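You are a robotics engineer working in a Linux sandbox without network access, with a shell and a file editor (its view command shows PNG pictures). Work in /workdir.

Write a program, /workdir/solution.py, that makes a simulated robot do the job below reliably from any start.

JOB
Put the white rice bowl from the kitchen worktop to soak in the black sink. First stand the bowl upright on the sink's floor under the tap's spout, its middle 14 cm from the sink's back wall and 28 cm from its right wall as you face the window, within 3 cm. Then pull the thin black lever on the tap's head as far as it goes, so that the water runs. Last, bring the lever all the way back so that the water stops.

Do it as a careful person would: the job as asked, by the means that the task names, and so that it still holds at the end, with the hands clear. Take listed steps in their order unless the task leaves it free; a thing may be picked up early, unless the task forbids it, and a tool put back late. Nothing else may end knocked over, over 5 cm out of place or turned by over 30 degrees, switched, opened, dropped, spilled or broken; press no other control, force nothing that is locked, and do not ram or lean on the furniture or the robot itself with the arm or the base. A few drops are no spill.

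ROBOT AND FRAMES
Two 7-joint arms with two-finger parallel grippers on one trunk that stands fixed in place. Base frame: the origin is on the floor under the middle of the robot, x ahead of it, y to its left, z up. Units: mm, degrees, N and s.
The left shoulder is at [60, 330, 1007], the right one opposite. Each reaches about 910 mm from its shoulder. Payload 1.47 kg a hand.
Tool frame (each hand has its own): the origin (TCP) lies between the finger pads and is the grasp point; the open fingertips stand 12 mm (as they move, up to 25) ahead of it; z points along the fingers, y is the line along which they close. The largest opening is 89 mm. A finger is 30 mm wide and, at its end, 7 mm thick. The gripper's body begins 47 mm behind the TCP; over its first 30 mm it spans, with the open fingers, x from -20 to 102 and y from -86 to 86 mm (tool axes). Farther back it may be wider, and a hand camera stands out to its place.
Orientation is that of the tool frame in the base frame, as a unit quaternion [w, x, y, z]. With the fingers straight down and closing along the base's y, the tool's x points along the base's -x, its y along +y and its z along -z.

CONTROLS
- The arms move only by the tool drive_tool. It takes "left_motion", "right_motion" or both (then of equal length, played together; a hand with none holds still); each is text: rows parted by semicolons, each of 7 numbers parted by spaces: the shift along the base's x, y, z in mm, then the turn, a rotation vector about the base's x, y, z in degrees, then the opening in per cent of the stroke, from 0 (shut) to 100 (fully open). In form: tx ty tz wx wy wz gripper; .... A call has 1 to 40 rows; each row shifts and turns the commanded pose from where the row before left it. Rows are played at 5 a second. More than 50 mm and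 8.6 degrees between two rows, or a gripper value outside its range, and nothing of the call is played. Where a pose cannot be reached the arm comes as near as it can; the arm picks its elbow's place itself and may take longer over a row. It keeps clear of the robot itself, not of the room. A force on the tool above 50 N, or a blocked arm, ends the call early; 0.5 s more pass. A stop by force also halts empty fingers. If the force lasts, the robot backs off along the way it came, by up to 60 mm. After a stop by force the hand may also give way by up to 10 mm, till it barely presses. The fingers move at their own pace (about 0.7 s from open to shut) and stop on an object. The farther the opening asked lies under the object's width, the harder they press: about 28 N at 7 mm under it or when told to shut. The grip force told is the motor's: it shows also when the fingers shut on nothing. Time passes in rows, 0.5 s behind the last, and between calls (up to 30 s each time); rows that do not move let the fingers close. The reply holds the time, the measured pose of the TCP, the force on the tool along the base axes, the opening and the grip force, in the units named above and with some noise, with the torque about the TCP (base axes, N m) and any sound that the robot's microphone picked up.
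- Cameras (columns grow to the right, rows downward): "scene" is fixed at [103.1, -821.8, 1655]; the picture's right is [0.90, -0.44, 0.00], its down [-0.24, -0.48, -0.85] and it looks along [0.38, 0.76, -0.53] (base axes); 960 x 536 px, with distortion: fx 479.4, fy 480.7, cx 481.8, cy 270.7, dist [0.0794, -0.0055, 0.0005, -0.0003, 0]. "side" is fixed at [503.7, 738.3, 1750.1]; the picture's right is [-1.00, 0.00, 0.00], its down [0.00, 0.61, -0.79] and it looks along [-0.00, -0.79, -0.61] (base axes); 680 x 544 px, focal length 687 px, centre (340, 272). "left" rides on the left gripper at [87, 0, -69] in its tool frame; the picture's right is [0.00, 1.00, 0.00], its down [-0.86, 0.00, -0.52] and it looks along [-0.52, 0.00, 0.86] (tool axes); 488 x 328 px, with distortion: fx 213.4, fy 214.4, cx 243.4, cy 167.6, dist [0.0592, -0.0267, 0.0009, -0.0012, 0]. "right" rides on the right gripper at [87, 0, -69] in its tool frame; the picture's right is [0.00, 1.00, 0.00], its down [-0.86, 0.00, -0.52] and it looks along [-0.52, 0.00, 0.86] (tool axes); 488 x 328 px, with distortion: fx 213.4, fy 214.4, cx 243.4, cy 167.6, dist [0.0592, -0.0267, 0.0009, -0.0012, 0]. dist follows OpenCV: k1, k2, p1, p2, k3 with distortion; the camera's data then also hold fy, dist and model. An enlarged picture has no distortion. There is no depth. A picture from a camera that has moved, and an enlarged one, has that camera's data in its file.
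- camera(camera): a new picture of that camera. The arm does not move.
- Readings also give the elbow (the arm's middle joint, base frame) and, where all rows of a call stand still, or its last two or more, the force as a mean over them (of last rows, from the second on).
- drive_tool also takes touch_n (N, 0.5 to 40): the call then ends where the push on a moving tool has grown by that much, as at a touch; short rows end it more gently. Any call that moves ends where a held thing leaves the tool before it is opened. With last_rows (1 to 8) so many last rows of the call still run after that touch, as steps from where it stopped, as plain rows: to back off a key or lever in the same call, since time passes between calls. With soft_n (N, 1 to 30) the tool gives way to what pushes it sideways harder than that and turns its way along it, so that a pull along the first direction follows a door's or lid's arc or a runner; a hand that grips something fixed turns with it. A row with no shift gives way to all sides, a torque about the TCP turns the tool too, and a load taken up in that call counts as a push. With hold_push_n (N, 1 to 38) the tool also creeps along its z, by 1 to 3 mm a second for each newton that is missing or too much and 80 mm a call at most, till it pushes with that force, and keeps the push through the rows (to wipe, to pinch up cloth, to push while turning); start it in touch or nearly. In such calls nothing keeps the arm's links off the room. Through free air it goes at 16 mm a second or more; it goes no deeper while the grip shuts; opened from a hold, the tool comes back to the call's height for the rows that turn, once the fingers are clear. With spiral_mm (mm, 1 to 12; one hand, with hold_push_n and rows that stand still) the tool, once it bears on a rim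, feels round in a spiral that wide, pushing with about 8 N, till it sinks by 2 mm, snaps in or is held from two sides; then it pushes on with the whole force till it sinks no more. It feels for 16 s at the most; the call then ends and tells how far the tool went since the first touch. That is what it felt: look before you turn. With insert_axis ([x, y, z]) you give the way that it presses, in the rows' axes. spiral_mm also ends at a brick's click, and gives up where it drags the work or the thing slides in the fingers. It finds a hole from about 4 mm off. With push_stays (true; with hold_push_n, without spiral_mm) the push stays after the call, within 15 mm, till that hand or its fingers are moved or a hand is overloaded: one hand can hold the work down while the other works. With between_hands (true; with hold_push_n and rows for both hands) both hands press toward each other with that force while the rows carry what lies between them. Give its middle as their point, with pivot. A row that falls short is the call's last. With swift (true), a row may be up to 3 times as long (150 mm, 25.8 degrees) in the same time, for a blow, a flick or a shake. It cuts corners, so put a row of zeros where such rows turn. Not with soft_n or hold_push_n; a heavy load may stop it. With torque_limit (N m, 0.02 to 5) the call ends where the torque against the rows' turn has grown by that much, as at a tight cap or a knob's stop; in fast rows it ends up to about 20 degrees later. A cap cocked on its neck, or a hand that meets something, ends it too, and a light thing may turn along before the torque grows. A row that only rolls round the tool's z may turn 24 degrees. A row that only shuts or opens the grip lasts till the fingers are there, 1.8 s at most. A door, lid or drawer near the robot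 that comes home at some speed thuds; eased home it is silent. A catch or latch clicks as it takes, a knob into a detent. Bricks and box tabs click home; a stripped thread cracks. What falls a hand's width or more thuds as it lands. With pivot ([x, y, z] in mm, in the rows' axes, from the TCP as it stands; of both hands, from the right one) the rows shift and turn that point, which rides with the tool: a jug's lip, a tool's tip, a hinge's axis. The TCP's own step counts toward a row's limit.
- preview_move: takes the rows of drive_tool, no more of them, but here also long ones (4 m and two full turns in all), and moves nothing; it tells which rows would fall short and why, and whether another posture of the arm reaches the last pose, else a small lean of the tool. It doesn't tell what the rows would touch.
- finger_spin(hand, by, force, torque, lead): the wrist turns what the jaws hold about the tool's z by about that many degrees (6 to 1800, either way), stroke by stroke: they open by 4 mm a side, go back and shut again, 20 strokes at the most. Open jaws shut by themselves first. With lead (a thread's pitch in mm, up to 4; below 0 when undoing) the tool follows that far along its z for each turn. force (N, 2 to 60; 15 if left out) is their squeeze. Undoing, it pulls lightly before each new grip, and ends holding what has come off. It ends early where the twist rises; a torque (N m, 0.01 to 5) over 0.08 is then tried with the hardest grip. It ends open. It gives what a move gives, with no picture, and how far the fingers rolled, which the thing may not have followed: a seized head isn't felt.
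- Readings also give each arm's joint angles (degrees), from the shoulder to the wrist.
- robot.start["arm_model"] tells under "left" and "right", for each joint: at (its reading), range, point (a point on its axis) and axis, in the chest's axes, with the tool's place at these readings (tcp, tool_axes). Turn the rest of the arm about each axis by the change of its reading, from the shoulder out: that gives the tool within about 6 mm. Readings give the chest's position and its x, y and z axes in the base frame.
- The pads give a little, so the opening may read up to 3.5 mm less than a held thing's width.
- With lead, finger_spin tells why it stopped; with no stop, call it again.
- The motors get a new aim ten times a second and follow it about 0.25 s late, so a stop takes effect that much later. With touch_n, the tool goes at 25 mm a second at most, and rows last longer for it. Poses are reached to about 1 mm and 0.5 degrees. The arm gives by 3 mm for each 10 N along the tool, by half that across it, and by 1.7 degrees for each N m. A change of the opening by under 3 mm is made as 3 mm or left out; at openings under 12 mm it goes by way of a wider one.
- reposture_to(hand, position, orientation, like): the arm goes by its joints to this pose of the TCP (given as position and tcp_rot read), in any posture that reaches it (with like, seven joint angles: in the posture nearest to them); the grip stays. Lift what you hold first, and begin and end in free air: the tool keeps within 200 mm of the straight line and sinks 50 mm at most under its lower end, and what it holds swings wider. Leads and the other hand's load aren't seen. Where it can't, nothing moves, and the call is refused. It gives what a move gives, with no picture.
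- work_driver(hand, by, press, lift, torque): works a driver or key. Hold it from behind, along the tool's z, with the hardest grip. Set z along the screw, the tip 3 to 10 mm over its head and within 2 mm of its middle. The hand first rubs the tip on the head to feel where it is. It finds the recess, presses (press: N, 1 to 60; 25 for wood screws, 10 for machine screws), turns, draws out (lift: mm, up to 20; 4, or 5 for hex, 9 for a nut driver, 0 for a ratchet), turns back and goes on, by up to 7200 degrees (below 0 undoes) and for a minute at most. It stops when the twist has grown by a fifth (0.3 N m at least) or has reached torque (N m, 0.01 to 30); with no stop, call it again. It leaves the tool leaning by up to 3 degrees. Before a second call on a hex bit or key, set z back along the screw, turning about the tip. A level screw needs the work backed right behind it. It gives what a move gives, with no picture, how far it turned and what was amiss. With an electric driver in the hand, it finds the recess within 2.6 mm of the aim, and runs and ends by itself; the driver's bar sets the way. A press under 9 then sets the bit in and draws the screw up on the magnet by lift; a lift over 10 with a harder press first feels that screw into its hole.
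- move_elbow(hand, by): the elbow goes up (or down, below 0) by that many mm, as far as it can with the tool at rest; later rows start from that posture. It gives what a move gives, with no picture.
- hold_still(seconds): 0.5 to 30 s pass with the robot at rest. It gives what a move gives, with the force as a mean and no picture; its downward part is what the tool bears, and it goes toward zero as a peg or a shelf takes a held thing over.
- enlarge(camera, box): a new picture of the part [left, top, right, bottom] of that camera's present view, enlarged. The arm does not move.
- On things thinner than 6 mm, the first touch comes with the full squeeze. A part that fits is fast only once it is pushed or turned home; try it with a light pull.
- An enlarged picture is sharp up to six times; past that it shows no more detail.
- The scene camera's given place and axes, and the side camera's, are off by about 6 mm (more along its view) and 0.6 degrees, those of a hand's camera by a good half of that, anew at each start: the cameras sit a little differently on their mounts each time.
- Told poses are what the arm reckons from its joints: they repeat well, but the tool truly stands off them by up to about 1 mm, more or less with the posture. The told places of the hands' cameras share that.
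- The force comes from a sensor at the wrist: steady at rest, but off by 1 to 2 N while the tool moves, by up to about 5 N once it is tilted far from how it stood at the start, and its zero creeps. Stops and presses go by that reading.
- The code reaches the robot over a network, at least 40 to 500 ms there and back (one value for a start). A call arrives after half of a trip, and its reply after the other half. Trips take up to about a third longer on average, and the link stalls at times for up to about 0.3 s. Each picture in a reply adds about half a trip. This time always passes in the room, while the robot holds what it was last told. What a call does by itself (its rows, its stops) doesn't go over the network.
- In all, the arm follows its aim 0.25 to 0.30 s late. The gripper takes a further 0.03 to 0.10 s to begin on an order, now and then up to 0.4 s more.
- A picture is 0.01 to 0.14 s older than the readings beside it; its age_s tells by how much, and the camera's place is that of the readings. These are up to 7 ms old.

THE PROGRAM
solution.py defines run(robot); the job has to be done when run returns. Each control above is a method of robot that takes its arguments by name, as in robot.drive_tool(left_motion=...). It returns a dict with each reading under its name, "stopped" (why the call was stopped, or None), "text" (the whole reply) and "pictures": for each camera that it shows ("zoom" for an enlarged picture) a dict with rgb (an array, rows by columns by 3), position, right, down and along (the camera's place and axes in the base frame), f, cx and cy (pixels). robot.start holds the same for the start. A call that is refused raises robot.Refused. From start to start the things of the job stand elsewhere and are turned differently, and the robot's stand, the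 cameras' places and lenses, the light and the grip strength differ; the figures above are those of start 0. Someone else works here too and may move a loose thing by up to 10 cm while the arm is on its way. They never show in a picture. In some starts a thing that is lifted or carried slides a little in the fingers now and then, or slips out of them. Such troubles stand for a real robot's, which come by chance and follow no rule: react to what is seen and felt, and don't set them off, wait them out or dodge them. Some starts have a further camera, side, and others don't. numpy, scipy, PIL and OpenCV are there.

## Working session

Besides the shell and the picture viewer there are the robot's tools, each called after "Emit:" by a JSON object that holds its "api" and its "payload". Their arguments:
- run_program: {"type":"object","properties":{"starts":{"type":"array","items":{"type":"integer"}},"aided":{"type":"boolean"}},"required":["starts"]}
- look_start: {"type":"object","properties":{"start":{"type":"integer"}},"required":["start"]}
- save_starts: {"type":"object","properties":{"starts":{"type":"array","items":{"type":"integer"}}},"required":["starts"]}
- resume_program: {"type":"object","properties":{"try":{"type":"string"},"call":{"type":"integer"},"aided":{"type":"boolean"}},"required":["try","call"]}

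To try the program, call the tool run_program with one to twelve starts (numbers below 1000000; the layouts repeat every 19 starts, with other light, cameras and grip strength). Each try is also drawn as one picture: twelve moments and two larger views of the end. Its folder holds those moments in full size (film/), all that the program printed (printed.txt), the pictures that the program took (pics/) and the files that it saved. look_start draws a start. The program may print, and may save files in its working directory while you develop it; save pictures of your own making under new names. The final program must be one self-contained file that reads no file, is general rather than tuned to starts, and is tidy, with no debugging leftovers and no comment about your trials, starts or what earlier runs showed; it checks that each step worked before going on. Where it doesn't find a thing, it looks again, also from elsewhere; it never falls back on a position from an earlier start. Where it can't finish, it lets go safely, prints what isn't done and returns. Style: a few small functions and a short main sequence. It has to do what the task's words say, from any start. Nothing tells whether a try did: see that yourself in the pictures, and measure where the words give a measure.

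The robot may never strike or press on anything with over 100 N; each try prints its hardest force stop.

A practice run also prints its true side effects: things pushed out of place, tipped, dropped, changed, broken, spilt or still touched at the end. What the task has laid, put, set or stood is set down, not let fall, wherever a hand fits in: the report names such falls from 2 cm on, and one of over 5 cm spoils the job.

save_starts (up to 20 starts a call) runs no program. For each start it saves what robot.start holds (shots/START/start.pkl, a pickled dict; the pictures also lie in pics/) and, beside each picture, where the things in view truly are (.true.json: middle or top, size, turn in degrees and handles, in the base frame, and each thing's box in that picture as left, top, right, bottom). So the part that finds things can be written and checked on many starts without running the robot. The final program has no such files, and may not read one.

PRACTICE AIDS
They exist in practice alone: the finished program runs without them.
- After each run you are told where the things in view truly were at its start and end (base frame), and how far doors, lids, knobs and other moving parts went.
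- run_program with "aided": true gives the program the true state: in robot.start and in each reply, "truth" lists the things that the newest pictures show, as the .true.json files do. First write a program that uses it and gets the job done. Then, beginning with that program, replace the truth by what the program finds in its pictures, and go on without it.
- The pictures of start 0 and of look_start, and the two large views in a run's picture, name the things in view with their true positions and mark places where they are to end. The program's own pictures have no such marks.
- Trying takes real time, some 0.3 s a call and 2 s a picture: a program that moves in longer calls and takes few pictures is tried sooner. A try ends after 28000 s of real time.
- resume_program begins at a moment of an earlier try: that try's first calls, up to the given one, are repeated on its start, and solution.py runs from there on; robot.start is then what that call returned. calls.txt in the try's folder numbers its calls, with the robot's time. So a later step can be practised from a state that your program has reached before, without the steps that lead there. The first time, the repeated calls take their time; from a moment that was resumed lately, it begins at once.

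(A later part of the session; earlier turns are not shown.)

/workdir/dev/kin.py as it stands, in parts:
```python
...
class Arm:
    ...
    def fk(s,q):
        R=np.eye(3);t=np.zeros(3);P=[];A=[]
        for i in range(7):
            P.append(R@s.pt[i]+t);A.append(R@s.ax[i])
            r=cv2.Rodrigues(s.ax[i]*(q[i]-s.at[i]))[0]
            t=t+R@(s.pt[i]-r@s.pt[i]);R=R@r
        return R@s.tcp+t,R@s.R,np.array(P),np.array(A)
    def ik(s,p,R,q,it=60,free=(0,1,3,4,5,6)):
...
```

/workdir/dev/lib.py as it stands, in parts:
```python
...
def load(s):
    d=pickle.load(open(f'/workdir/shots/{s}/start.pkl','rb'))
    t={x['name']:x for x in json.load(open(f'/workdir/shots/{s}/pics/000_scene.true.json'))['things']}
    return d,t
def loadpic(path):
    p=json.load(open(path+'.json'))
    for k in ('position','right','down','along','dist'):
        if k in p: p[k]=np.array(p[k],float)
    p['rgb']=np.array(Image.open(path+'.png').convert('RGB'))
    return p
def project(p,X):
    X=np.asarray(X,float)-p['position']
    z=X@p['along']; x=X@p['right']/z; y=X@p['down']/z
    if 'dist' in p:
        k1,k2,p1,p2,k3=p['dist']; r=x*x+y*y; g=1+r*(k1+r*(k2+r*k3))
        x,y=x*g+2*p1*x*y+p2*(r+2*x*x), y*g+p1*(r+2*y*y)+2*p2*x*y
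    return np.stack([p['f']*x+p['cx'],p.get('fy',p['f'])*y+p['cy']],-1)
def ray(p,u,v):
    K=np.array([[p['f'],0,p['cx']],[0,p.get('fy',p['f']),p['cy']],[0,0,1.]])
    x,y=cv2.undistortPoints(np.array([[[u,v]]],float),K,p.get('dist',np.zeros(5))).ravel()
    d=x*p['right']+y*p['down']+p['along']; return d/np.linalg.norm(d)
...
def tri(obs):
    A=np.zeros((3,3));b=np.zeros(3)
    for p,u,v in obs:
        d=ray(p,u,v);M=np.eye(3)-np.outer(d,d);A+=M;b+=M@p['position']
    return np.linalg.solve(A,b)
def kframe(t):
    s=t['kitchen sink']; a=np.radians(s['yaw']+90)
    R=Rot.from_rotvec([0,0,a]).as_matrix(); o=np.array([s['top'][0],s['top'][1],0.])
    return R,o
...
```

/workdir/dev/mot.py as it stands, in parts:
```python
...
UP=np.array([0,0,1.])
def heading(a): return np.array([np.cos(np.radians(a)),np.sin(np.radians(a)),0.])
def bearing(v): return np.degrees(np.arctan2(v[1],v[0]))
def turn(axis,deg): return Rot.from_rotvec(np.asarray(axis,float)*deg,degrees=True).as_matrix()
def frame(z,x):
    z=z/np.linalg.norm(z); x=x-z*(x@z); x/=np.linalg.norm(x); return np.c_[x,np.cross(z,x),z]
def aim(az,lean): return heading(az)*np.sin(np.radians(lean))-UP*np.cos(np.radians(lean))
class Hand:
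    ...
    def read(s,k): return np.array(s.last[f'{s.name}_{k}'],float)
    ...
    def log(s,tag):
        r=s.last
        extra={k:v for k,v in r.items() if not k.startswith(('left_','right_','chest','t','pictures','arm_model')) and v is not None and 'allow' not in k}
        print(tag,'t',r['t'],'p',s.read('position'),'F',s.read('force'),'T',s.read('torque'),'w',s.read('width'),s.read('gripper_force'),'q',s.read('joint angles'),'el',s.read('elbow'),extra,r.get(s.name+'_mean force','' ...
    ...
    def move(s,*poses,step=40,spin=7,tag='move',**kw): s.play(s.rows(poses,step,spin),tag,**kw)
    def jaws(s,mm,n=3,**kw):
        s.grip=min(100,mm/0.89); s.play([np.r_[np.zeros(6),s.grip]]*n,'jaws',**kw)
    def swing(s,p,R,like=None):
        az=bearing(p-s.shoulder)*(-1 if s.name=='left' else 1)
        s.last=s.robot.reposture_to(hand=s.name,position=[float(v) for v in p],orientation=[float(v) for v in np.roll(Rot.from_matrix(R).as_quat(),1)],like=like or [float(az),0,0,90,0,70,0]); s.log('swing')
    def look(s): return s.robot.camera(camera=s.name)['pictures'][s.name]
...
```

View /workdir/runs/005_start0/film.png

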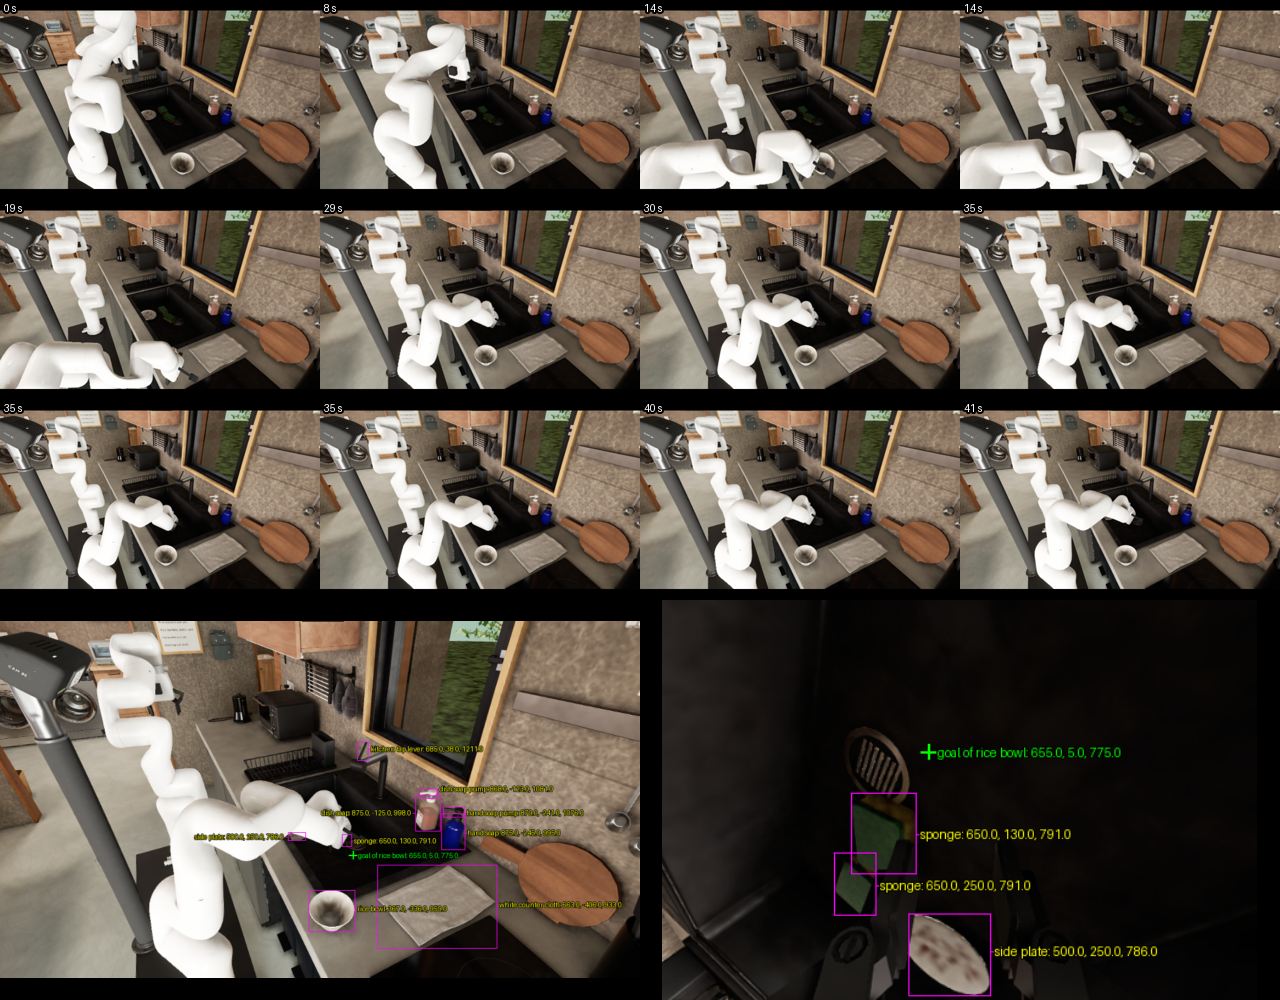

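```bash
cd /workdir; cat > dev/mont.py <<'EOF'
import sys
from PIL import Image, ImageDraw
def mont(paths,out,nc=4,w=488,h=328,gamma=1):
    im=Image.new('RGB',(w*nc,h*((len(paths)+nc-1)//nc)))
    for i,p in enumerate(paths):
        a=Image.open(p).convert('RGB').resize((w,h))
        if gamma!=1: a=a.point(lambda v:int(255*(v/255)**gamma))
        ImageDraw.Draw(a).text((3,3),p.replace('runs/','').replace('pics/',''),fill=(255,255,0))
        im.paste(a,((i%nc)*w,(i//nc)*h))
    im.save(out)
if __name__=='__main__':
    nc=int(sys.argv[1]); w=int(sys.argv[2]); a=Image.open(sys.argv[3]).size
    mont(sys.argv[3:],'/workdir/pics/a.png',nc,w,w*a[1]//a[0])
EOF
python3 dev/mont.py 3 488 runs/005_start0/pics/0{05,08,11}_right.png runs/005_start4/pics/0{05,08,12,18,21,29}_left.png; python3 -c "
from PIL import Image
im=Image.new('RGB',(1920,536))
im.paste(Image.open('runs/005_start0/pics/025_scene.png'),(0,0));im.paste(Image.open('runs/005_start4/pics/025_scene.png'),(960,0));im.save('pics/b.png')"
```

```text
(no output)
```

View /workdir/pics/a.png

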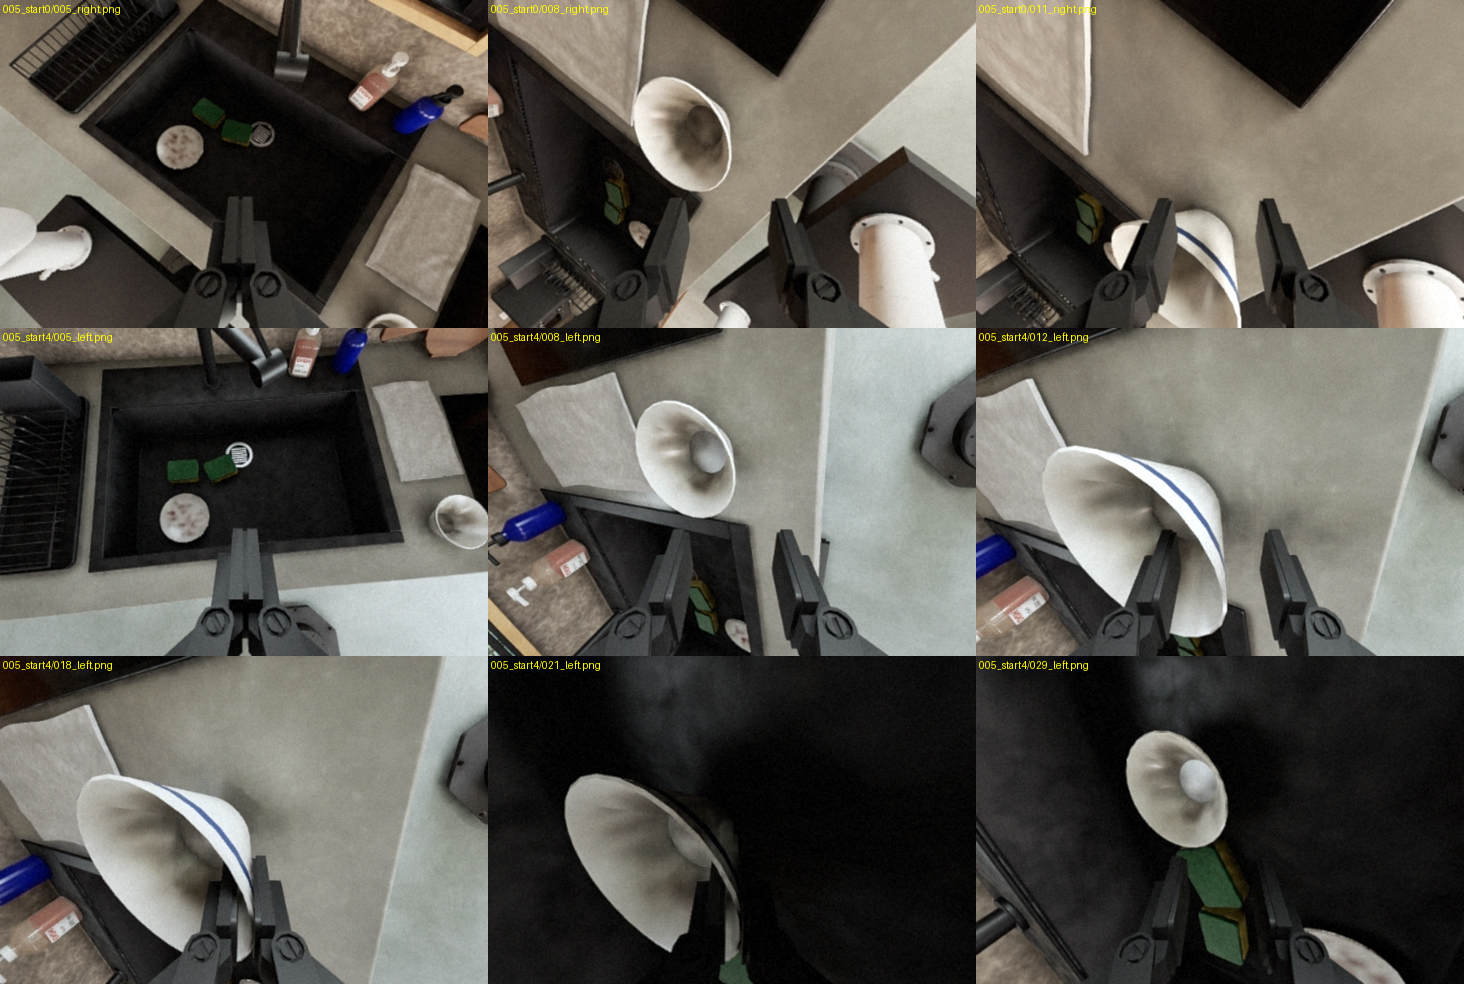

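View /workdir/pics/b.png

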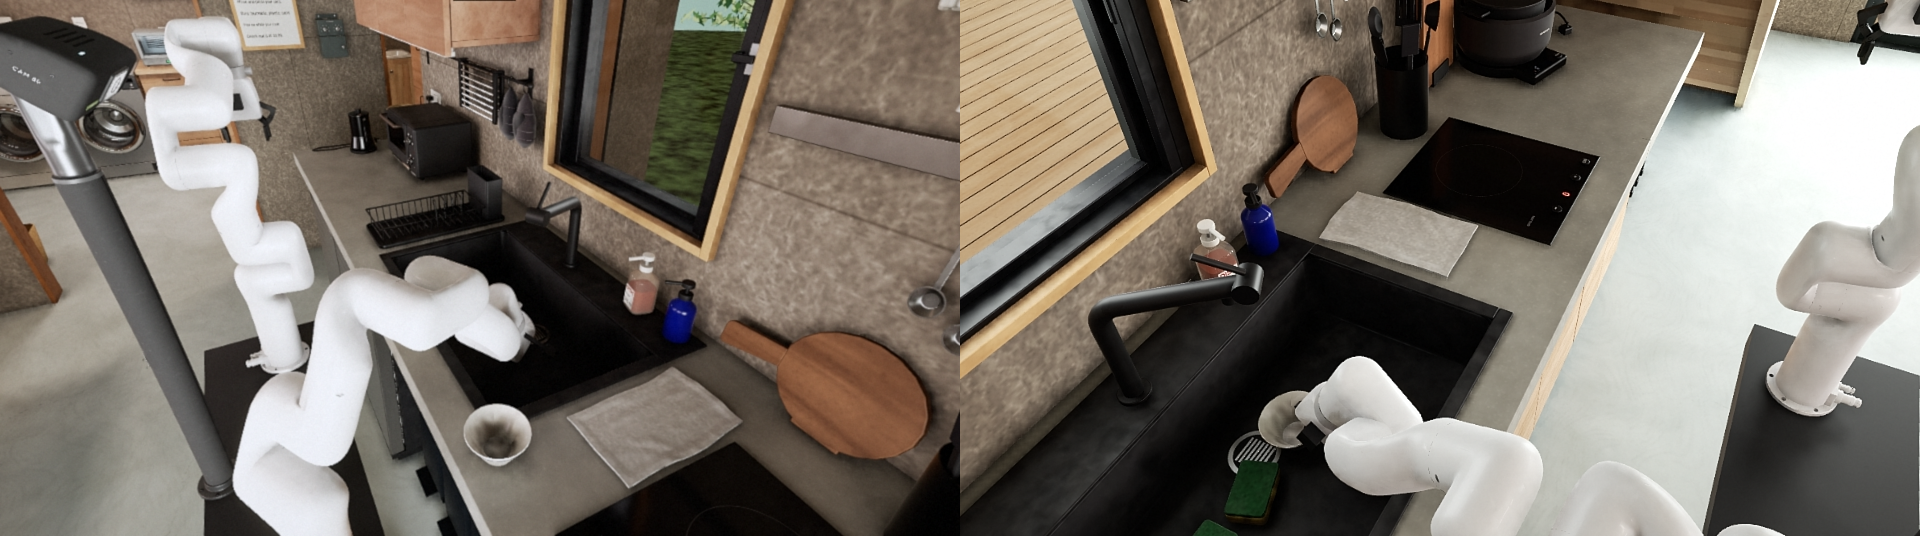

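```bash
cd /workdir/dev; cat > a3.py <<'EOF'
from kin import *
from mot import heading,bearing,turn,frame,aim,UP
np.set_printoptions(suppress=True,precision=0,linewidth=220)
def solve(a,h,p,R,q=None):
    if q is None:
        az=np.arctan2(*(p-a.pt[0])[1::-1]); sg=-1 if h=='left' else 1
        q=np.radians([0,0,0,90,0,50,0]);q[0]=sg*az
    return a.ik(p,R,q,free=range(7),it=150)
for s,h in ((0,'right'),(1,'right'),(2,'left'),(4,'left'),(9,'left'),(10,'left'),(15,'left')):
    d,t=load(s);RK,o=kframe(t); a=Arm(d,h)
    u=RK@heading(35); n=np.cross(u,UP); P=RK@[65,-45,1171]+o; H=P+u*45+UP*49.5; rod=u*np.cos(np.radians(34))+UP*np.sin(np.radians(34))
    a0=bearing(H-a.pt[0]); print(s,h,'dist',np.linalg.norm((H-a.pt[0])[:2]).round(),'off',(bearing(u)-a0).round())
    for f in (0,0.5,1):
      for lean in (40,55,70):
        z=aim(a0+f*(bearing(u)-a0),lean); R=frame(z,rod); out=[]
        q=None
        for ang in (0,20,40):
            T=turn(n,ang); q,ok=solve(a,h,P+T@(H-P),T@R,q)
            PP=a.fk(q)[2]
            out.append('%s %3d %s'%('ok' if ok else '--',np.linalg.norm(PP[5]-PP[0]),np.degrees(q[[3,4,5,6]])))
        print('   f',f,'lean',lean,'y.n %.2f'%abs(R[:,1]@n),'x.up %.2f'%R[2,0],' | '.join(out))
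EOF
python3 a3.py
```

```text
0 right dist 739.0 off 4.0
   f 0 lean 40 y.n 1.00 x.up 0.64 ok 631 [50. -0. 59. -4.] | ok 547 [88.  3. 19. -5.] | ok 484 [107.   8. -16. -13.]
   f 0 lean 55 y.n 1.00 x.up 0.82 ok 573 [79. -0. 28. -4.] | ok 510 [100.   4.  -7.  -7.] | ok 476 [109.   1. -40.  -7.]
   f 0 lean 70 y.n 1.00 x.up 0.94 ok 532 [93. -1.  1. -4.] | ok 496 [103.  -1. -31.  -3.] | ok 496 [103.  -1. -60.  -2.]
   f 0.5 lean 40 y.n 1.00 x.up 0.64 ok 631 [50.  2. 59. -5.] | ok 547 [88.  7. 19. -9.] | ok 488 [106.  21. -16. -29.]
   f 0.5 lean 55 y.n 1.00 x.up 0.82 ok 574 [79.  4. 28. -7.] | ok 512 [ 99.  16.  -7. -21.] | ok 477 [108.   6. -40. -25.]
   f 0.5 lean 70 y.n 1.00 x.up 0.94 ok 532 [ 93.  10.   1. -14.] | ok 496 [103.   4. -31. -15.] | ok 495 [104.  -5. -59. -15.]
   f 1 lean 40 y.n 1.00 x.up 0.64 ok 631 [50.  4. 59. -6.] | ok 548 [ 88.  11.  20. -13.] | ok 498 [103.  39. -17. -52.]
   f 1 lean 55 y.n 1.00 x.up 0.82 ok 574 [ 78.   8.  28. -10.] | ok 517 [ 98.  30.  -6. -35.] | ok 480 [108.  13. -40. -47.]
   f 1 lean 70 y.n 1.00 x.up 0.94 ok 535 [ 92.  20.   2. -24.] | ok 497 [103.  11. -31. -32.] | ok 492 [104.  -9. -57. -31.]
1 right dist 760.0 off 10.0
   f 0 lean 40 y.n 0.99 x.up 0.64 ok 648 [28. -0. 68. -8.] | ok 566 [ 82.   5.  21. -11.] | ok 507 [100.  19. -14. -30.]
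   f 0 lean 55 y.n 0.99 x.up 0.81 ok 591 [71. -1. 30. -8.] | ok 529 [ 94.   6.  -5. -14.] | ok 497 [103.   1. -37. -14.]
   f 0 lean 70 y.n 0.98 x.up 0.93 ok 551 [87. -2.  2. -8.] | ok 516 [ 98.  -2. -29.  -7.] | ok 516 [ 98.  -1. -57.  -5.]
   f 0.5 lean 40 y.n 1.00 x.up 0.64 ok 648 [ 25.   4.  69. -10.] | ok 567 [ 81.  13.  22. -18.] | ok 521 [ 96.  45. -14. -61.]
   f 0.5 lean 55 y.n 1.00 x.up 0.82 ok 592 [ 71.   8.  30. -14.] | ok 535 [ 92.  27.  -4. -37.] | ok 499 [103.  12. -37. -50.]
   f 0.5 lean 70 y.n 1.00 x.up 0.94 ok 553 [ 86.  16.   4. -26.] | ok 517 [ 97.   9. -29. -34.] | ok 513 [ 99. -11. -54. -33.]
   f 1 lean 40 y.n 1.00 x.up 0.64 -- 648 [ 23.   1.  71. -10.] | -- 635 [ -1.   2. 151. -11.] | -- 632 [ -3.   9. 149.  -9.]
   f 1 lean 55 y.n 1.00 x.up 0.82 ok 595 [ 70.  15.  32. -20.] | ok 545 [ 89.  47.   0. -56.] | ok 509 [100.  27. -38. -91.]
   f 1 lean 70 y.n 1.00 x.up 0.94 ok 559 [ 84.  33.   7. -40.] | ok 529 [ 94.  31. -29. -77.] | ok 501 [102.  -8. -43. -76.]
2 left dist 700.0 off 46.0
   f 0 lean 40 y.n 0.89 x.up 0.52 ok 598 [68.  1. 53. 36.] | ok 542 [ 90. -24.  30.  49.] | ok 511 [ 99. -73.  20.  86.]
   f 0 lean 55 y.n 0.80 x.up 0.65 ok 540 [90.  1. 24. 37.] | ok 506 [101. -45.   5.  70.] | ok 514 [  98. -125.   12.  137.]
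   f 0 lean 70 y.n 0.69 x.up 0.72 ok 496 [103.   5.  -2.  35.] | ok 468 [111.   9. -24.  25.] | ok 455 [114.   8. -47.  18.]
   f 0.5 lean 40 y.n 0.97 x.up 0.61 ok 612 [ 62. -20.  61.  51.] | ok 559 [ 84. -47.  43.  71.] | ok 522 [ 96. -85.  41.  99.]
   f 0.5 lean 55 y.n 0.94 x.up 0.77 ok 561 [ 83. -37.  38.  68.] | ok 528 [ 94. -77.  32.  98.] | ok 499 [ 102. -114.   43.  125.]
   f 0.5 lean 70 y.n 0.90 x.up 0.87 ok 533 [ 93. -69.  26.  99.] | ok 512 [  99. -111.   34.  131.] | ok 478 [ 108. -137.   54.  147.]
   f 1 lean 40 y.n 1.00 x.up 0.64 ok 648 [ 28. -32.  86.  52.] | ok 594 [ 70. -55.  64.  74.] | ok 551 [ 87. -82.  62.  97.]
   f 1 lean 55 y.n 1.00 x.up 0.82 ok 608 [ 64. -50.  66.  69.] | ok 565 [ 82. -76.  60.  91.] | ok 531 [  93. -101.   67.  112.]
   f 1 lean 70 y.n 1.00 x.up 0.94 ok 577 [ 78. -72.  60.  86.] | ok 544 [ 89. -98.  64. 107.] | ok 516 [  98. -118.   78.  123.]
4 left dist 841.0 off 41.0
   f 0 lean 40 y.n 0.91 x.up 0.54 -- 637 [44.  0. 53. 33.] | -- 648 [18.  2. 52. 31.] | -- 642 [ 39.  91. -50. 244.]
   f 0 lean 55 y.n 0.84 x.up 0.68 -- 638 [ 2.  0. 57. 33.] | -- 632 [ -3.  -7. 162.  21.] | -- 646 [ 33.  90. -29. 258.]
   f 0 lean 70 y.n 0.74 x.up 0.76 ok 625 [54.  9. 15. 31.] | ok 599 [ 68.   6. -12.  27.] | ok 591 [ 72.   7. -34.  23.]
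   f 0.5 lean 40 y.n 0.97 x.up 0.62 -- 636 [45. -2. 52. 38.] | -- 644 [10.  5. 59. 40.] | ok 612 [ 62. 175.  80.  48.]
   f 0.5 lean 55 y.n 0.95 x.up 0.78 -- 643 [ 9.  5. 59. 42.] | -- 641 [   6.  -93.  -49. -140.] | -- 648 [  25.  -98.  -39. -135.]
   f 0.5 lean 70 y.n 0.92 x.up 0.88 ok 638 [ 44. -28.  28.  64.] | ok 615 [ 60. -54.   6. 104.] | ok 610 [ 63. -69.  -9. 168.]
   f 1 lean 40 y.n 1.00 x.up 0.64 -- 639 [ 4.  5. 83. 39.] | -- 639 [ 4.  4. 70. 46.] | ok 638 [ 3. -7. 59. 59.]
   f 1 lean 55 y.n 1.00 x.up 0.82 -- 646 [14.  5. 68. 43.] | -- 642 [38. -3. 43. 56.] | ok 620 [ 57. -14.  26.  79.]
   f 1 lean 70 y.n 1.00 x.up 0.94 -- 646 [33. -1. 48. 52.] | ok 636 [ 45. -12.  32.  73.] | ok 615 [ 60. -22.  22. 100.]
9 left dist 711.0 off 64.0
   f 0 lean 40 y.n 0.81 x.up 0.42 ok 607 [64.  1. 54. 49.] | ok 573 [ 79. -23.  40.  59.] | ok 546 [ 88. -56.  34.  79.]
   f 0 lean 55 y.n 0.68 x.up 0.55 ok 549 [87.  1. 25. 47.] | ok 527 [ 94. -35.  14.  69.] | ok 525 [ 95. -85.  15. 105.]
   f 0 lean 70 y.n 0.52 x.up 0.62 ok 507 [100.   8.  -1.  42.] | ok 488 [106.  -7. -15.  50.] | ok 473 [110.  -2. -29.  44.]
   f 0.5 lean 40 y.n 0.94 x.up 0.58 ok 632 [ 48. -24.  70.  67.] | ok 598 [ 69. -47.  58.  80.] | ok 568 [ 81. -74.  57.  96.]
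   f 0.5 lean 55 y.n 0.89 x.up 0.73 ok 586 [ 74. -43.  49.  84.] | ok 561 [ 83. -72.  47. 101.] | ok 537 [ 91. -99.  54. 117.]
   f 0.5 lean 70 y.n 0.83 x.up 0.82 ok 555 [ 85. -70.  39. 111.] | ok 536 [  92. -100.   46.  127.] | ok 513 [  99. -123.   59.  137.]
   f 1 lean 40 y.n 1.00 x.up 0.64 -- 647 [30.  6. 91. 56.] | -- 645 [34. -1. 81. 62.] | ok 620 [ 57. -15.  64.  73.]
   f 1 lean 55 y.n 1.00 x.up 0.82 -- 640 [ 5.  5. 95. 60.] | -- 632 [-3. -3. 93. 65.] | -- 632 [ -3. -12. 102.  69.]
   f 1 lean 70 y.n 1.00 x.up 0.94 ok 638 [ 44. -71.  85.  83.] | ok 612 [ 61. -87.  84.  98.] | ok 593 [  71. -103.   89.  109.]
10 left dist 638.0 off 48.0
   f 0 lean 40 y.n 0.88 x.up 0.50 ok 549 [87.  0. 48. 38.] | ok 496 [103. -27.  29.  54.] | ok 465 [111. -73.  22.  88.]
   f 0 lean 55 y.n 0.79 x.up 0.64 ok 489 [105.   0.  22.  38.] | ok 458 [113. -48.   5.  74.] | ok 470 [ 110. -124.   11.  139.]
   f 0 lean 70 y.n 0.67 x.up 0.71 ok 442 [117.   5.  -4.  37.] | ok 417 [123.  23. -27.   9.] | ok 403 [126.  19. -52.  -9.]
   f 0.5 lean 40 y.n 0.96 x.up 0.60 ok 565 [ 82. -23.  57.  56.] | ok 516 [ 98. -52.  45.  76.] | ok 478 [108. -86.  46. 101.]
   f 0.5 lean 55 y.n 0.94 x.up 0.77 ok 515 [ 98. -41.  38.  74.] | ok 483 [107. -79.  35. 102.] | ok 452 [ 115. -112.   46.  125.]
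   f 0.5 lean 70 y.n 0.89 x.up 0.86 ok 486 [106. -73.  27. 105.] | ok 464 [ 112. -110.   36.  133.] | ok 428 [ 121. -134.   56.  147.]
   f 1 lean 40 y.n 1.00 x.up 0.64 ok 606 [ 65. -36.  77.  62.] | ok 555 [ 85. -59.  67.  80.] | ok 512 [ 99. -84.  69. 100.]
   f 1 lean 55 y.n 1.00 x.up 0.82 ok 567 [ 81. -54.  67.  76.] | ok 525 [ 95. -79.  66.  96.] | ok 488 [ 105. -102.   75.  113.]
   f 1 lean 70 y.n 1.00 x.up 0.94 ok 535 [ 92. -74.  64.  92.] | ok 501 [102. -98.  71. 109.] | ok 470 [ 110. -118.   86.  123.]
15 left dist 690.0 off 30.0
   f 0 lean 40 y.n 0.95 x.up 0.59 ok 590 [72.  0. 52. 24.] | ok 518 [ 97. -20.  22.  37.] | ok 496 [103. -90.   9.  97.]
   f 0 lean 55 y.n 0.91 x.up 0.74 ok 531 [93.  0. 24. 25.] | ok 494 [104. -55.  -1.  71.] | ok 498 [ 103. -152.   16.  159.]
   f 0 lean 70 y.n 0.85 x.up 0.83 ok 487 [106.   3.  -2.  26.] | ok 453 [115.   7. -31.  16.] | ok 445 [117.   4. -58.  12.]
   f 0.5 lean 40 y.n 0.99 x.up 0.63 ok 596 [ 69. -14.  55.  34.] | ok 529 [ 94. -41.  30.  56.] | ok 495 [104. -94.  24. 102.]
   f 0.5 lean 55 y.n 0.98 x.up 0.80 ok 542 [ 90. -28.  30.  48.] | ok 509 [100. -80.  17.  93.] | ok 480 [ 108. -130.   32.  137.]
   f 0.5 lean 70 y.n 0.96 x.up 0.91 ok 516 [ 98. -65.  14.  84.] | ok 503 [ 101. -127.   23.  139.] | ok 455 [ 114. -151.   49.  158.]
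   f 1 lean 40 y.n 1.00 x.up 0.64 ok 613 [ 61. -26.  65.  41.] | ok 546 [ 88. -51.  42.  64.] | ok 502 [102. -91.  39.  99.]
   f 1 lean 55 y.n 1.00 x.up 0.82 ok 565 [ 82. -44.  45.  57.] | ok 520 [ 97. -81.  36.  90.] | ok 483 [ 107. -116.   48.  122.]
   f 1 lean 70 y.n 1.00 x.up 0.94 ok 534 [ 92. -72.  36.  82.] | ok 502 [ 102. -110.   42.  116.] | ok 465 [ 112. -134.   63.  137.]
```

```bash
cd /workdir/dev; cat > a4.py <<'EOF'
from lib import *
from mot import heading,UP
np.set_printoptions(suppress=True,precision=1)
a=loadpic('../runs/002_start0/pics/001_zoom'); b=loadpic('../runs/002_start0/pics/003_zoom')
u=heading(35); n=np.cross(u,UP); P=np.array([660,20,1171.]); M=np.array([u,n,UP])
def inplane(p,x,y,off=0):
    d=ray(p,x,y); t=((P+n*off-p['position'])@n)/(d@n); return M@(p['position']+d*t-P)
print('tip',M@(tri([(a,153,182),(b,420,104)])-P),'base',M@(tri([(a,433,222),(b,353,258)])-P))
print('side: tip',inplane(a,153,182),'base',inplane(a,433,222),'face centre',inplane(a,466,347,-25),'face top',inplane(a,485,281,-25),inplane(a,445,414,-25),inplane(a,390,370,-25),inplane(a,543,320,-25))
print('scene: tip',inplane(b,420,104),'base',inplane(b,353,258),'face',inplane(b,403,322,25))
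for p in (a,b): print(project(p,[P,P+n*25,P-n*25,[685,37.5,1211],[700,48,1223]]), np.linalg.norm(p['position']-P)/p['f'])
EOF
python3 a4.py
```

```text
tip [54.8  4.8 62.8] base [-9.5  5.7 23.6]
side: tip [56.   0.  65.8] base [-8.5  0.  26.4] face centre [ -1.9 -25.    8.5] face top [ -8.6 -25.   24.9] [  5.4 -25.   -8.3] [ 17.4 -25.   10.8] [-22.  -25.    7.2]
scene: tip [69.2  0.  57.2] base [ 9.  -0.  15.8] face [ 1.5 25.  -2.2]
[[412.3 323. ]
 [364.2 269.7]
 [462.2 378.2]
 [273.6 234.3]
 [191.9 220.5]] 0.24037670555829027
[[340.9 304.4]
 [401.6 318.2]
 [281.3 290.8]
 [378.6 179.6]
 [399.  134.1]] 0.3888640793135542
```

```bash
cd /workdir; cat > dev/exp3.py <<'EOF'
def things(r):
    t=r['truth']
    if isinstance(t,dict): t=t['things']
    return {x['name']:x for x in t}
def run(robot):
    np.set_printoptions(suppress=True,precision=2,linewidth=200)
    t=things(robot.start); s=t['kitchen sink']; K=turn(UP,s['yaw']+90); o=np.array([*s['top'][:2],0.])
    W=lambda *v: K@np.array(v,float)+o
    goal=W(60,-60,775); bowl=np.array([*t['rice bowl']['centre'][:2],930.])
    hands=[Hand(robot,n) for n in ('left','right')]
    hands.sort(key=lambda h:max(np.linalg.norm((x-h.shoulder)[:2]) for x in (goal,bowl)))
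    h,idle=hands
    az=80*np.sign(idle.shoulder[1])
    idle.swing(idle.shoulder+heading(az)*330+UP*250,frame(-UP,heading(az)))
    az=bearing(o-h.shoulder)
    h.swing(h.shoulder+heading(az)*330+UP*280,frame(-UP,heading(az)))
    u=K@heading(35); n=np.cross(u,UP); P=W(65,-45,1171); H=P+u*45+UP*49; rod=u*np.cos(np.radians(33))+UP*np.sin(np.radians(33))
    a0=bearing(H-h.shoulder); off=bearing(u)-a0
    az=bearing(u)-np.clip(off,-32,32)
    R=frame(aim(az,70),rod); h.grip=34
    R2=frame(aim(az,95),UP)
    h.move((H-heading(az)*170,R2)); h.look()
    h.move((H-R[:,2]*110,R)); h.look()
    h.move((H-R[:,2]*45,R)); h.move((H,R),step=5,touch_n=5); h.look()
    h.last=robot.hold_still(seconds=0.5); h.log('before')
    F0,T0=h.read('force'),h.read('torque')
    h.jaws(0,5,soft_n=3)
    p0,R0=h.pose
    def mom():
        p,R=h.pose; F=h.read('force')-F0; T=h.read('torque')-T0
        print('   angle %.1f M %.3f'%(Rot.from_matrix(R@R0.T).as_rotvec(degrees=True)@n,n@(np.cross(p-P,F)/1000+T)))
    for a in (4,8,16,24,32,36,38,40,42,44):
        T=turn(n,a); h.move((P+T@(p0-P),T@R0),spin=2); mom()
        if h.last['stopped']: break
    r=robot.camera(camera=h.name); print(things(r).get('kitchen tap lever')); robot.camera(camera='scene'); robot.camera(camera='side')
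    for a in (40,36,28,20,12,6,4,2,0,-2,-4):
        T=turn(n,a); h.move((P+T@(p0-P),T@R0),spin=2); mom()
        if h.last['stopped']: break
    h.jaws(30)
    p,R=h.pose; h.move((p-R[:,2]*110,R),step=20); h.look()
EOF
cat dev/mot.py dev/exp3.py > solution.py
```

```text
(no output)
```

Emit:
{"api": "run_program", "payload": {"starts": [0,4], "aided": true}}

```text
start 0: the program ran to its end; ended at 55 s after 38 calls; force stops 0; side effects: none; picture: runs/006_start0/film.png
truly, at the start (base frame, mm): rice bowl middle [416.0, -414.0, 959.0], turned 89.0 degrees; kitchen sink top [595.0, 65.0, 775.0], turned -90.0 degrees; kitchen tap lever middle [685.0, 38.0, 1211.0], turned to -0.0 degrees (shut 0.0, open 40.0)
truly, at the end (base frame, mm): rice bowl middle [416.0, -414.0, 959.0], turned 89.0 degrees; kitchen sink top [595.0, 65.0, 775.0], turned -90.0 degrees; kitchen tap lever middle [685.0, 37.0, 1212.0], turned to 0.0 degrees (shut 0.0, open 40.0); dish soap pump middle [868.0, -123.0, 1081.0], slid to -0.0 (shut 0.0, open 13.0); hand soap pump middle [870.0, -241.0, 1076.0], slid to -0.0 (shut 0.0, open 13.0); dish soap middle [875.0, -125.0, 998.0], turned -105.0 degrees; kitchen window handle middle [965.0, -164.0, 1477.0], turned to 0.0 degrees (shut 0.0, open 85.0); hand soap middle [875.0, -245.0, 995.0], turned -130.0 degrees
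truly, parts that move: kitchen tap lever turns from 0 (shut) to 40 (open) degrees: -0 at the start, -0 to 40 on the way, 0 at the end; dish soap pump slides from 0 (shut) to 13 (open) mm: -0 at the start, -0 to -0 on the way, -0 at the end; hand soap pump slides from 0 (shut) to 13 (open) mm: -0 at the start, -0 to -0 on the way, -0 at the end; kitchen window handle turns from 0 (shut) to 85 (open) degrees: 0 at the start, 0 to 0 on the way, 0 at the end
57, -0.82, 0.0], 'pivot': [660.0, 20.0, 1171.0], 'now': 40.0, 'shut_open': [0.0, 40.0]}
move t 36.9 p [ 661.3   21.3 1238.1] F [10.3  7.7 -4. ] T [-0.04 -0.16 -0.05] w 9.7 27.8 q [ 19.   28.2  14.8 103.   -1.4 -61.5  -7.9] el [ 228.9 -258.  1241. ] {} 
   angle 40.9 M -1.135
move t 38.2 p [ 662.4   22.2 1238.2] F [ 0.   1.2 -5.1] T [ 0.07 -0.3  -0.06] w 9.7 28.0 q [ 18.7  25.2  14.9 104.9  -0.5 -56.2  -7.8] el [ 217.  -262.9 1250.9] {} 
   angle 36.6 M -0.149
move t 40.0 p [ 671.2   28.5 1237. ] F [-5.2 -2.  -4.8] T [ 0.01  0.   -0.06] w 9.7 27.9 q [ 18.8  20.6  14.6 105.3   1.6 -43.   -9. ] el [ 197.9 -268.9 1263.1] {} 
   angle 27.3 M -0.063
move t 41.5 p [ 680.2   34.5 1233.5] F [-7.9 -4.2 -4.2] T [-0.09  0.13 -0.04] w 9.7 28.4 q [ 19.9  18.3  13.7 103.4   4.1 -31.5 -11.1] el [ 187.9 -271.1 1269.1] {} 
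   angle 19.8 M -0.046
move t 43.1 p [ 687.8   39.6 1229.1] F [-7.7 -4.1 -4.8] T [-0.11 -0.04 -0.04] w 9.7 28.3 q [ 23.3  16.7  10.3 100.2   8.6 -19.  -14.5] el [ 178.9 -268.9 1273. ] {} 
   angle 11.8 M -0.010
move t 44.4 p [ 692.5   43.  1225.2] F [-7.7 -4.1 -4.5] T [-0.07 -0.07 -0.02] w 9.7 27.9 q [ 30.   16.2   2.8  97.   12.2 -10.1 -16.6] el [ 173.2 -262.1 1273.9] {} 
   angle 6.4 M 0.002
move t 45.6 p [ 694.4   44.3 1223.5] F [-7.  -3.8 -5.3] T [ 0.03 -0.11  0.  ] w 9.7 27.5 q [ 33.1  16.2  -1.   95.5  12.2  -6.  -15.8] el [ 171.1 -259.1 1274. ] {} 
   angle 3.8 M 0.001
move t 46.5 p [ 695.7   45.  1222.4] F [-4.9 -2.8 -4.8] T [ 0.12 -0.2   0.01] w 9.7 28.0 q [ 34.9  16.3  -3.3  94.4  11.7  -3.3 -14.9] el [ 171.  -257.1 1272.8] {} 
   angle 2.2 M 0.017
move t 47.7 p [ 696.9   46.  1221.1] F [-6.5 -4.3 -5.1] T [ 0.27 -0.41  0.03] w 9.7 28.0 q [ 36.3  16.5  -5.3  93.1  10.8  -0.3 -13.8] el [ 170.  -254.9 1273.1] {} 
   angle 0.4 M 0.360
move t 48.9 p [ 696.7   46.  1221.7] F [-11.4  -8.1  -3.7] T [ 0.3  -0.49  0.03] w 9.7 28.0 q [ 38.   16.5  -7.6  91.6   9.4   3.4 -12. ] el [ 168.9 -253.9 1273.1] {} 
   angle -1.6 M 0.824
move t 50.1 p [ 697.    46.2 1222. ] F [-19.4 -11.7  -1.2] T [ 0.33 -0.44 -0.07] w 9.7 27.6 q [ 38.7  16.7  -8.8  89.8   8.2   7.2 -10.7] el [ 170.  -252.1 1273. ] {} 
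   angle -3.7 M 1.356
jaws t 52.7 p [ 697.    46.2 1221.9] F [-1.5 -0.8 -0.9] T [ 0.1  -0.18  0.  ] w 29.7 0.1 q [ 38.8  16.5  -8.8  90.1   8.1   7.1 -10.6] el [ 169.1 -252.9 1272.8] {} [-1.48, -0.79, -1.14]
move t 54.8 p [ 615.4    0.6 1258.8] F [-1.6 -0.9 -0.9] T [ 0.1  -0.18  0.01] w 29.7 0.0 q [ 41.7  -2.6 -10.8 107.2  -2.4   9.7  -3.4] el [  95. -312. 1302.] {}

start 4: the program ran to its end; ended at 52 s after 38 calls; force stops 0; side effects: none; picture: runs/006_start4/film.png
truly, at the start (base frame, mm): rice bowl middle [609.0, -198.0, 959.0], turned 0.0 degrees; kitchen sink top [795.0, 265.0, 775.0], turned -90.0 degrees; kitchen tap lever middle [885.0, 237.0, 1211.0], turned to -0.0 degrees (shut 0.0, open 40.0)
truly, at the end (base frame, mm): rice bowl middle [609.0, -198.0, 959.0], turned 0.0 degrees; kitchen sink top [795.0, 265.0, 775.0], turned -90.0 degrees; kitchen tap lever middle [884.0, 237.0, 1212.0], turned to 1.7 degrees (shut 0.0, open 40.0); dish soap pump middle [1068.0, 77.0, 1081.0], slid to -0.0 (shut 0.0, open 13.0); dish soap middle [1075.0, 75.0, 998.0], turned -105.0 degrees; hand soap pump middle [1070.0, -41.0, 1076.0], slid to -0.0 (shut 0.0, open 13.0)
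truly, parts that move: kitchen tap lever turns from 0 (shut) to 40 (open) degrees: -0 at the start, -0 to 40 on the way, 1.7 at the end; dish soap pump slides from 0 (shut) to 13 (open) mm: -0 at the start, -0 to -0 on the way, -0 at the end; hand soap pump slides from 0 (shut) to 13 (open) mm: -0 at the start, -0 to -0 on the way, -0 at the end; kitchen window handle turns from 0 (shut) to 85 (open) degrees: 0 at the start, 0 to 0 on the way, 0 at the end
p [ 860.7  221.9 1237.7] F [13.9  7.9  4.7] T [-0.69 -0.03  0.17] w 10.0 25.3 q [-140.3  -57.7  121.8   70.6   24.6  -31.1   32.6] el [ 289.9  197.1 1140. ] {} 
   angle 40.6 M -1.471
move t 36.5 p [ 861.3  222.7 1237.6] F [-3.   7.6  1.5] T [ 0.1  -0.18  0.05] w 9.6 24.7 q [-140.2  -54.7  123.8   72.    21.3  -28.4   33.8] el [ 285.1  200.  1152. ] {} 
   angle 37.1 M 0.036
move t 38.2 p [ 871.6  229.5 1236. ] F [-8.3  8.4  0.4] T [0.01 0.09 0.01] w 9.6 25.1 q [-142.   -50.2  128.3   70.4   18.1  -18.2   36. ] el [ 279.1  211.  1169. ] {} 
   angle 27.6 M 0.024
move t 39.6 p [ 880.2  234.9 1232.7] F [-11.4   8.7  -0.7] T [-0.24  0.03  0.15] w 9.6 24.8 q [-145.6  -47.   134.4   67.5   15.7   -9.8   36.8] el [ 279.  226. 1180.] {} 
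   angle 19.8 M 0.049
move t 41.0 p [ 887.6  240.2 1228.2] F [-13.2   8.9  -1. ] T [-0.4   0.03  0.3 ] w 9.6 25.0 q [-149.7  -45.2  140.4   62.8   15.1    0.4   36.9] el [ 281.   239.9 1185. ] {} 
   angle 11.7 M 0.003
move t 42.3 p [ 892.3  243.1 1224.4] F [-14.4   9.5  -2.1] T [-0.41 -0.03  0.56] w 9.6 24.9 q [-153.   -44.9  144.3   58.2   15.8    8.5   36.4] el [ 285.  250. 1184.] {} 
   angle 6.0 M 0.012
move t 43.4 p [ 893.6  244.2 1222.9] F [-18.9  10.4  -3.3] T [-0.47 -0.01  0.67] w 10.0 24.9 q [-154.5  -45.1  146.1   56.2   16.3   11.3   35.7] el [ 287.9  254.  1183.1] {} 
   angle 4.0 M 0.064
move t 44.2 p [ 895.7  245.  1221.3] F [-22.3  11.5  -3.6] T [-0.5   0.11  0.57] w 9.6 24.9 q [-155.6  -45.7  146.8   53.7   16.8   14.6   36.3] el [ 290.8  257.  1180.1] {} 
   angle 1.9 M 0.023
move t 45.1 p [ 896.7  245.7 1220.7] F [-22.2  11.3  -4.6] T [-0.41 -0.02  0.6 ] w 9.6 25.7 q [-157.1  -46.1  148.4   51.3   17.4   17.5   35.5] el [ 293.9  261.1 1178.1] {} 
   angle 0.2 M 0.127
move t 46.1 p [ 899.   246.  1220.2] F [-22.   12.5  -3.5] T [-0.01 -0.09 -0.01] w 9.6 25.1 q [-157.3  -47.8  146.5   47.8   23.    21.1   32.6] el [ 299.1  261.9 1170.7] {} 
   angle -1.5 M 0.408
move t 47.1 p [ 900.8  245.9 1219.7] F [-22.   12.1  -2.3] T [ 0.33 -0.21 -0.34] w 10.0 24.6 q [-159.1  -49.3  147.3   43.5   23.4   25.2   33.2] el [ 304.8  267.  1164.1] {} 
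   angle -3.5 M 0.761
jaws t 50.2 p [ 901.6  245.2 1218.4] F [-0.4  0.3  0.1] T [-0.03  0.01 -0.02] w 29.6 0.1 q [-159.1  -49.3  147.3   43.4   24.    25.6   33.4] el [ 305.   267.1 1164.9] {} [-0.27, 0.0, -0.17]
move t 52.1 p [ 803.1  234.6 1260.9] F [ 0.  -0.2 -0.5] T [ 0.   -0.05  0.04] w 29.6 0.0 q [-135.4  -24.7  133.9   79.6   17.6   16.5   33.2] el [ 196.9  248.  1257.9] {}
```

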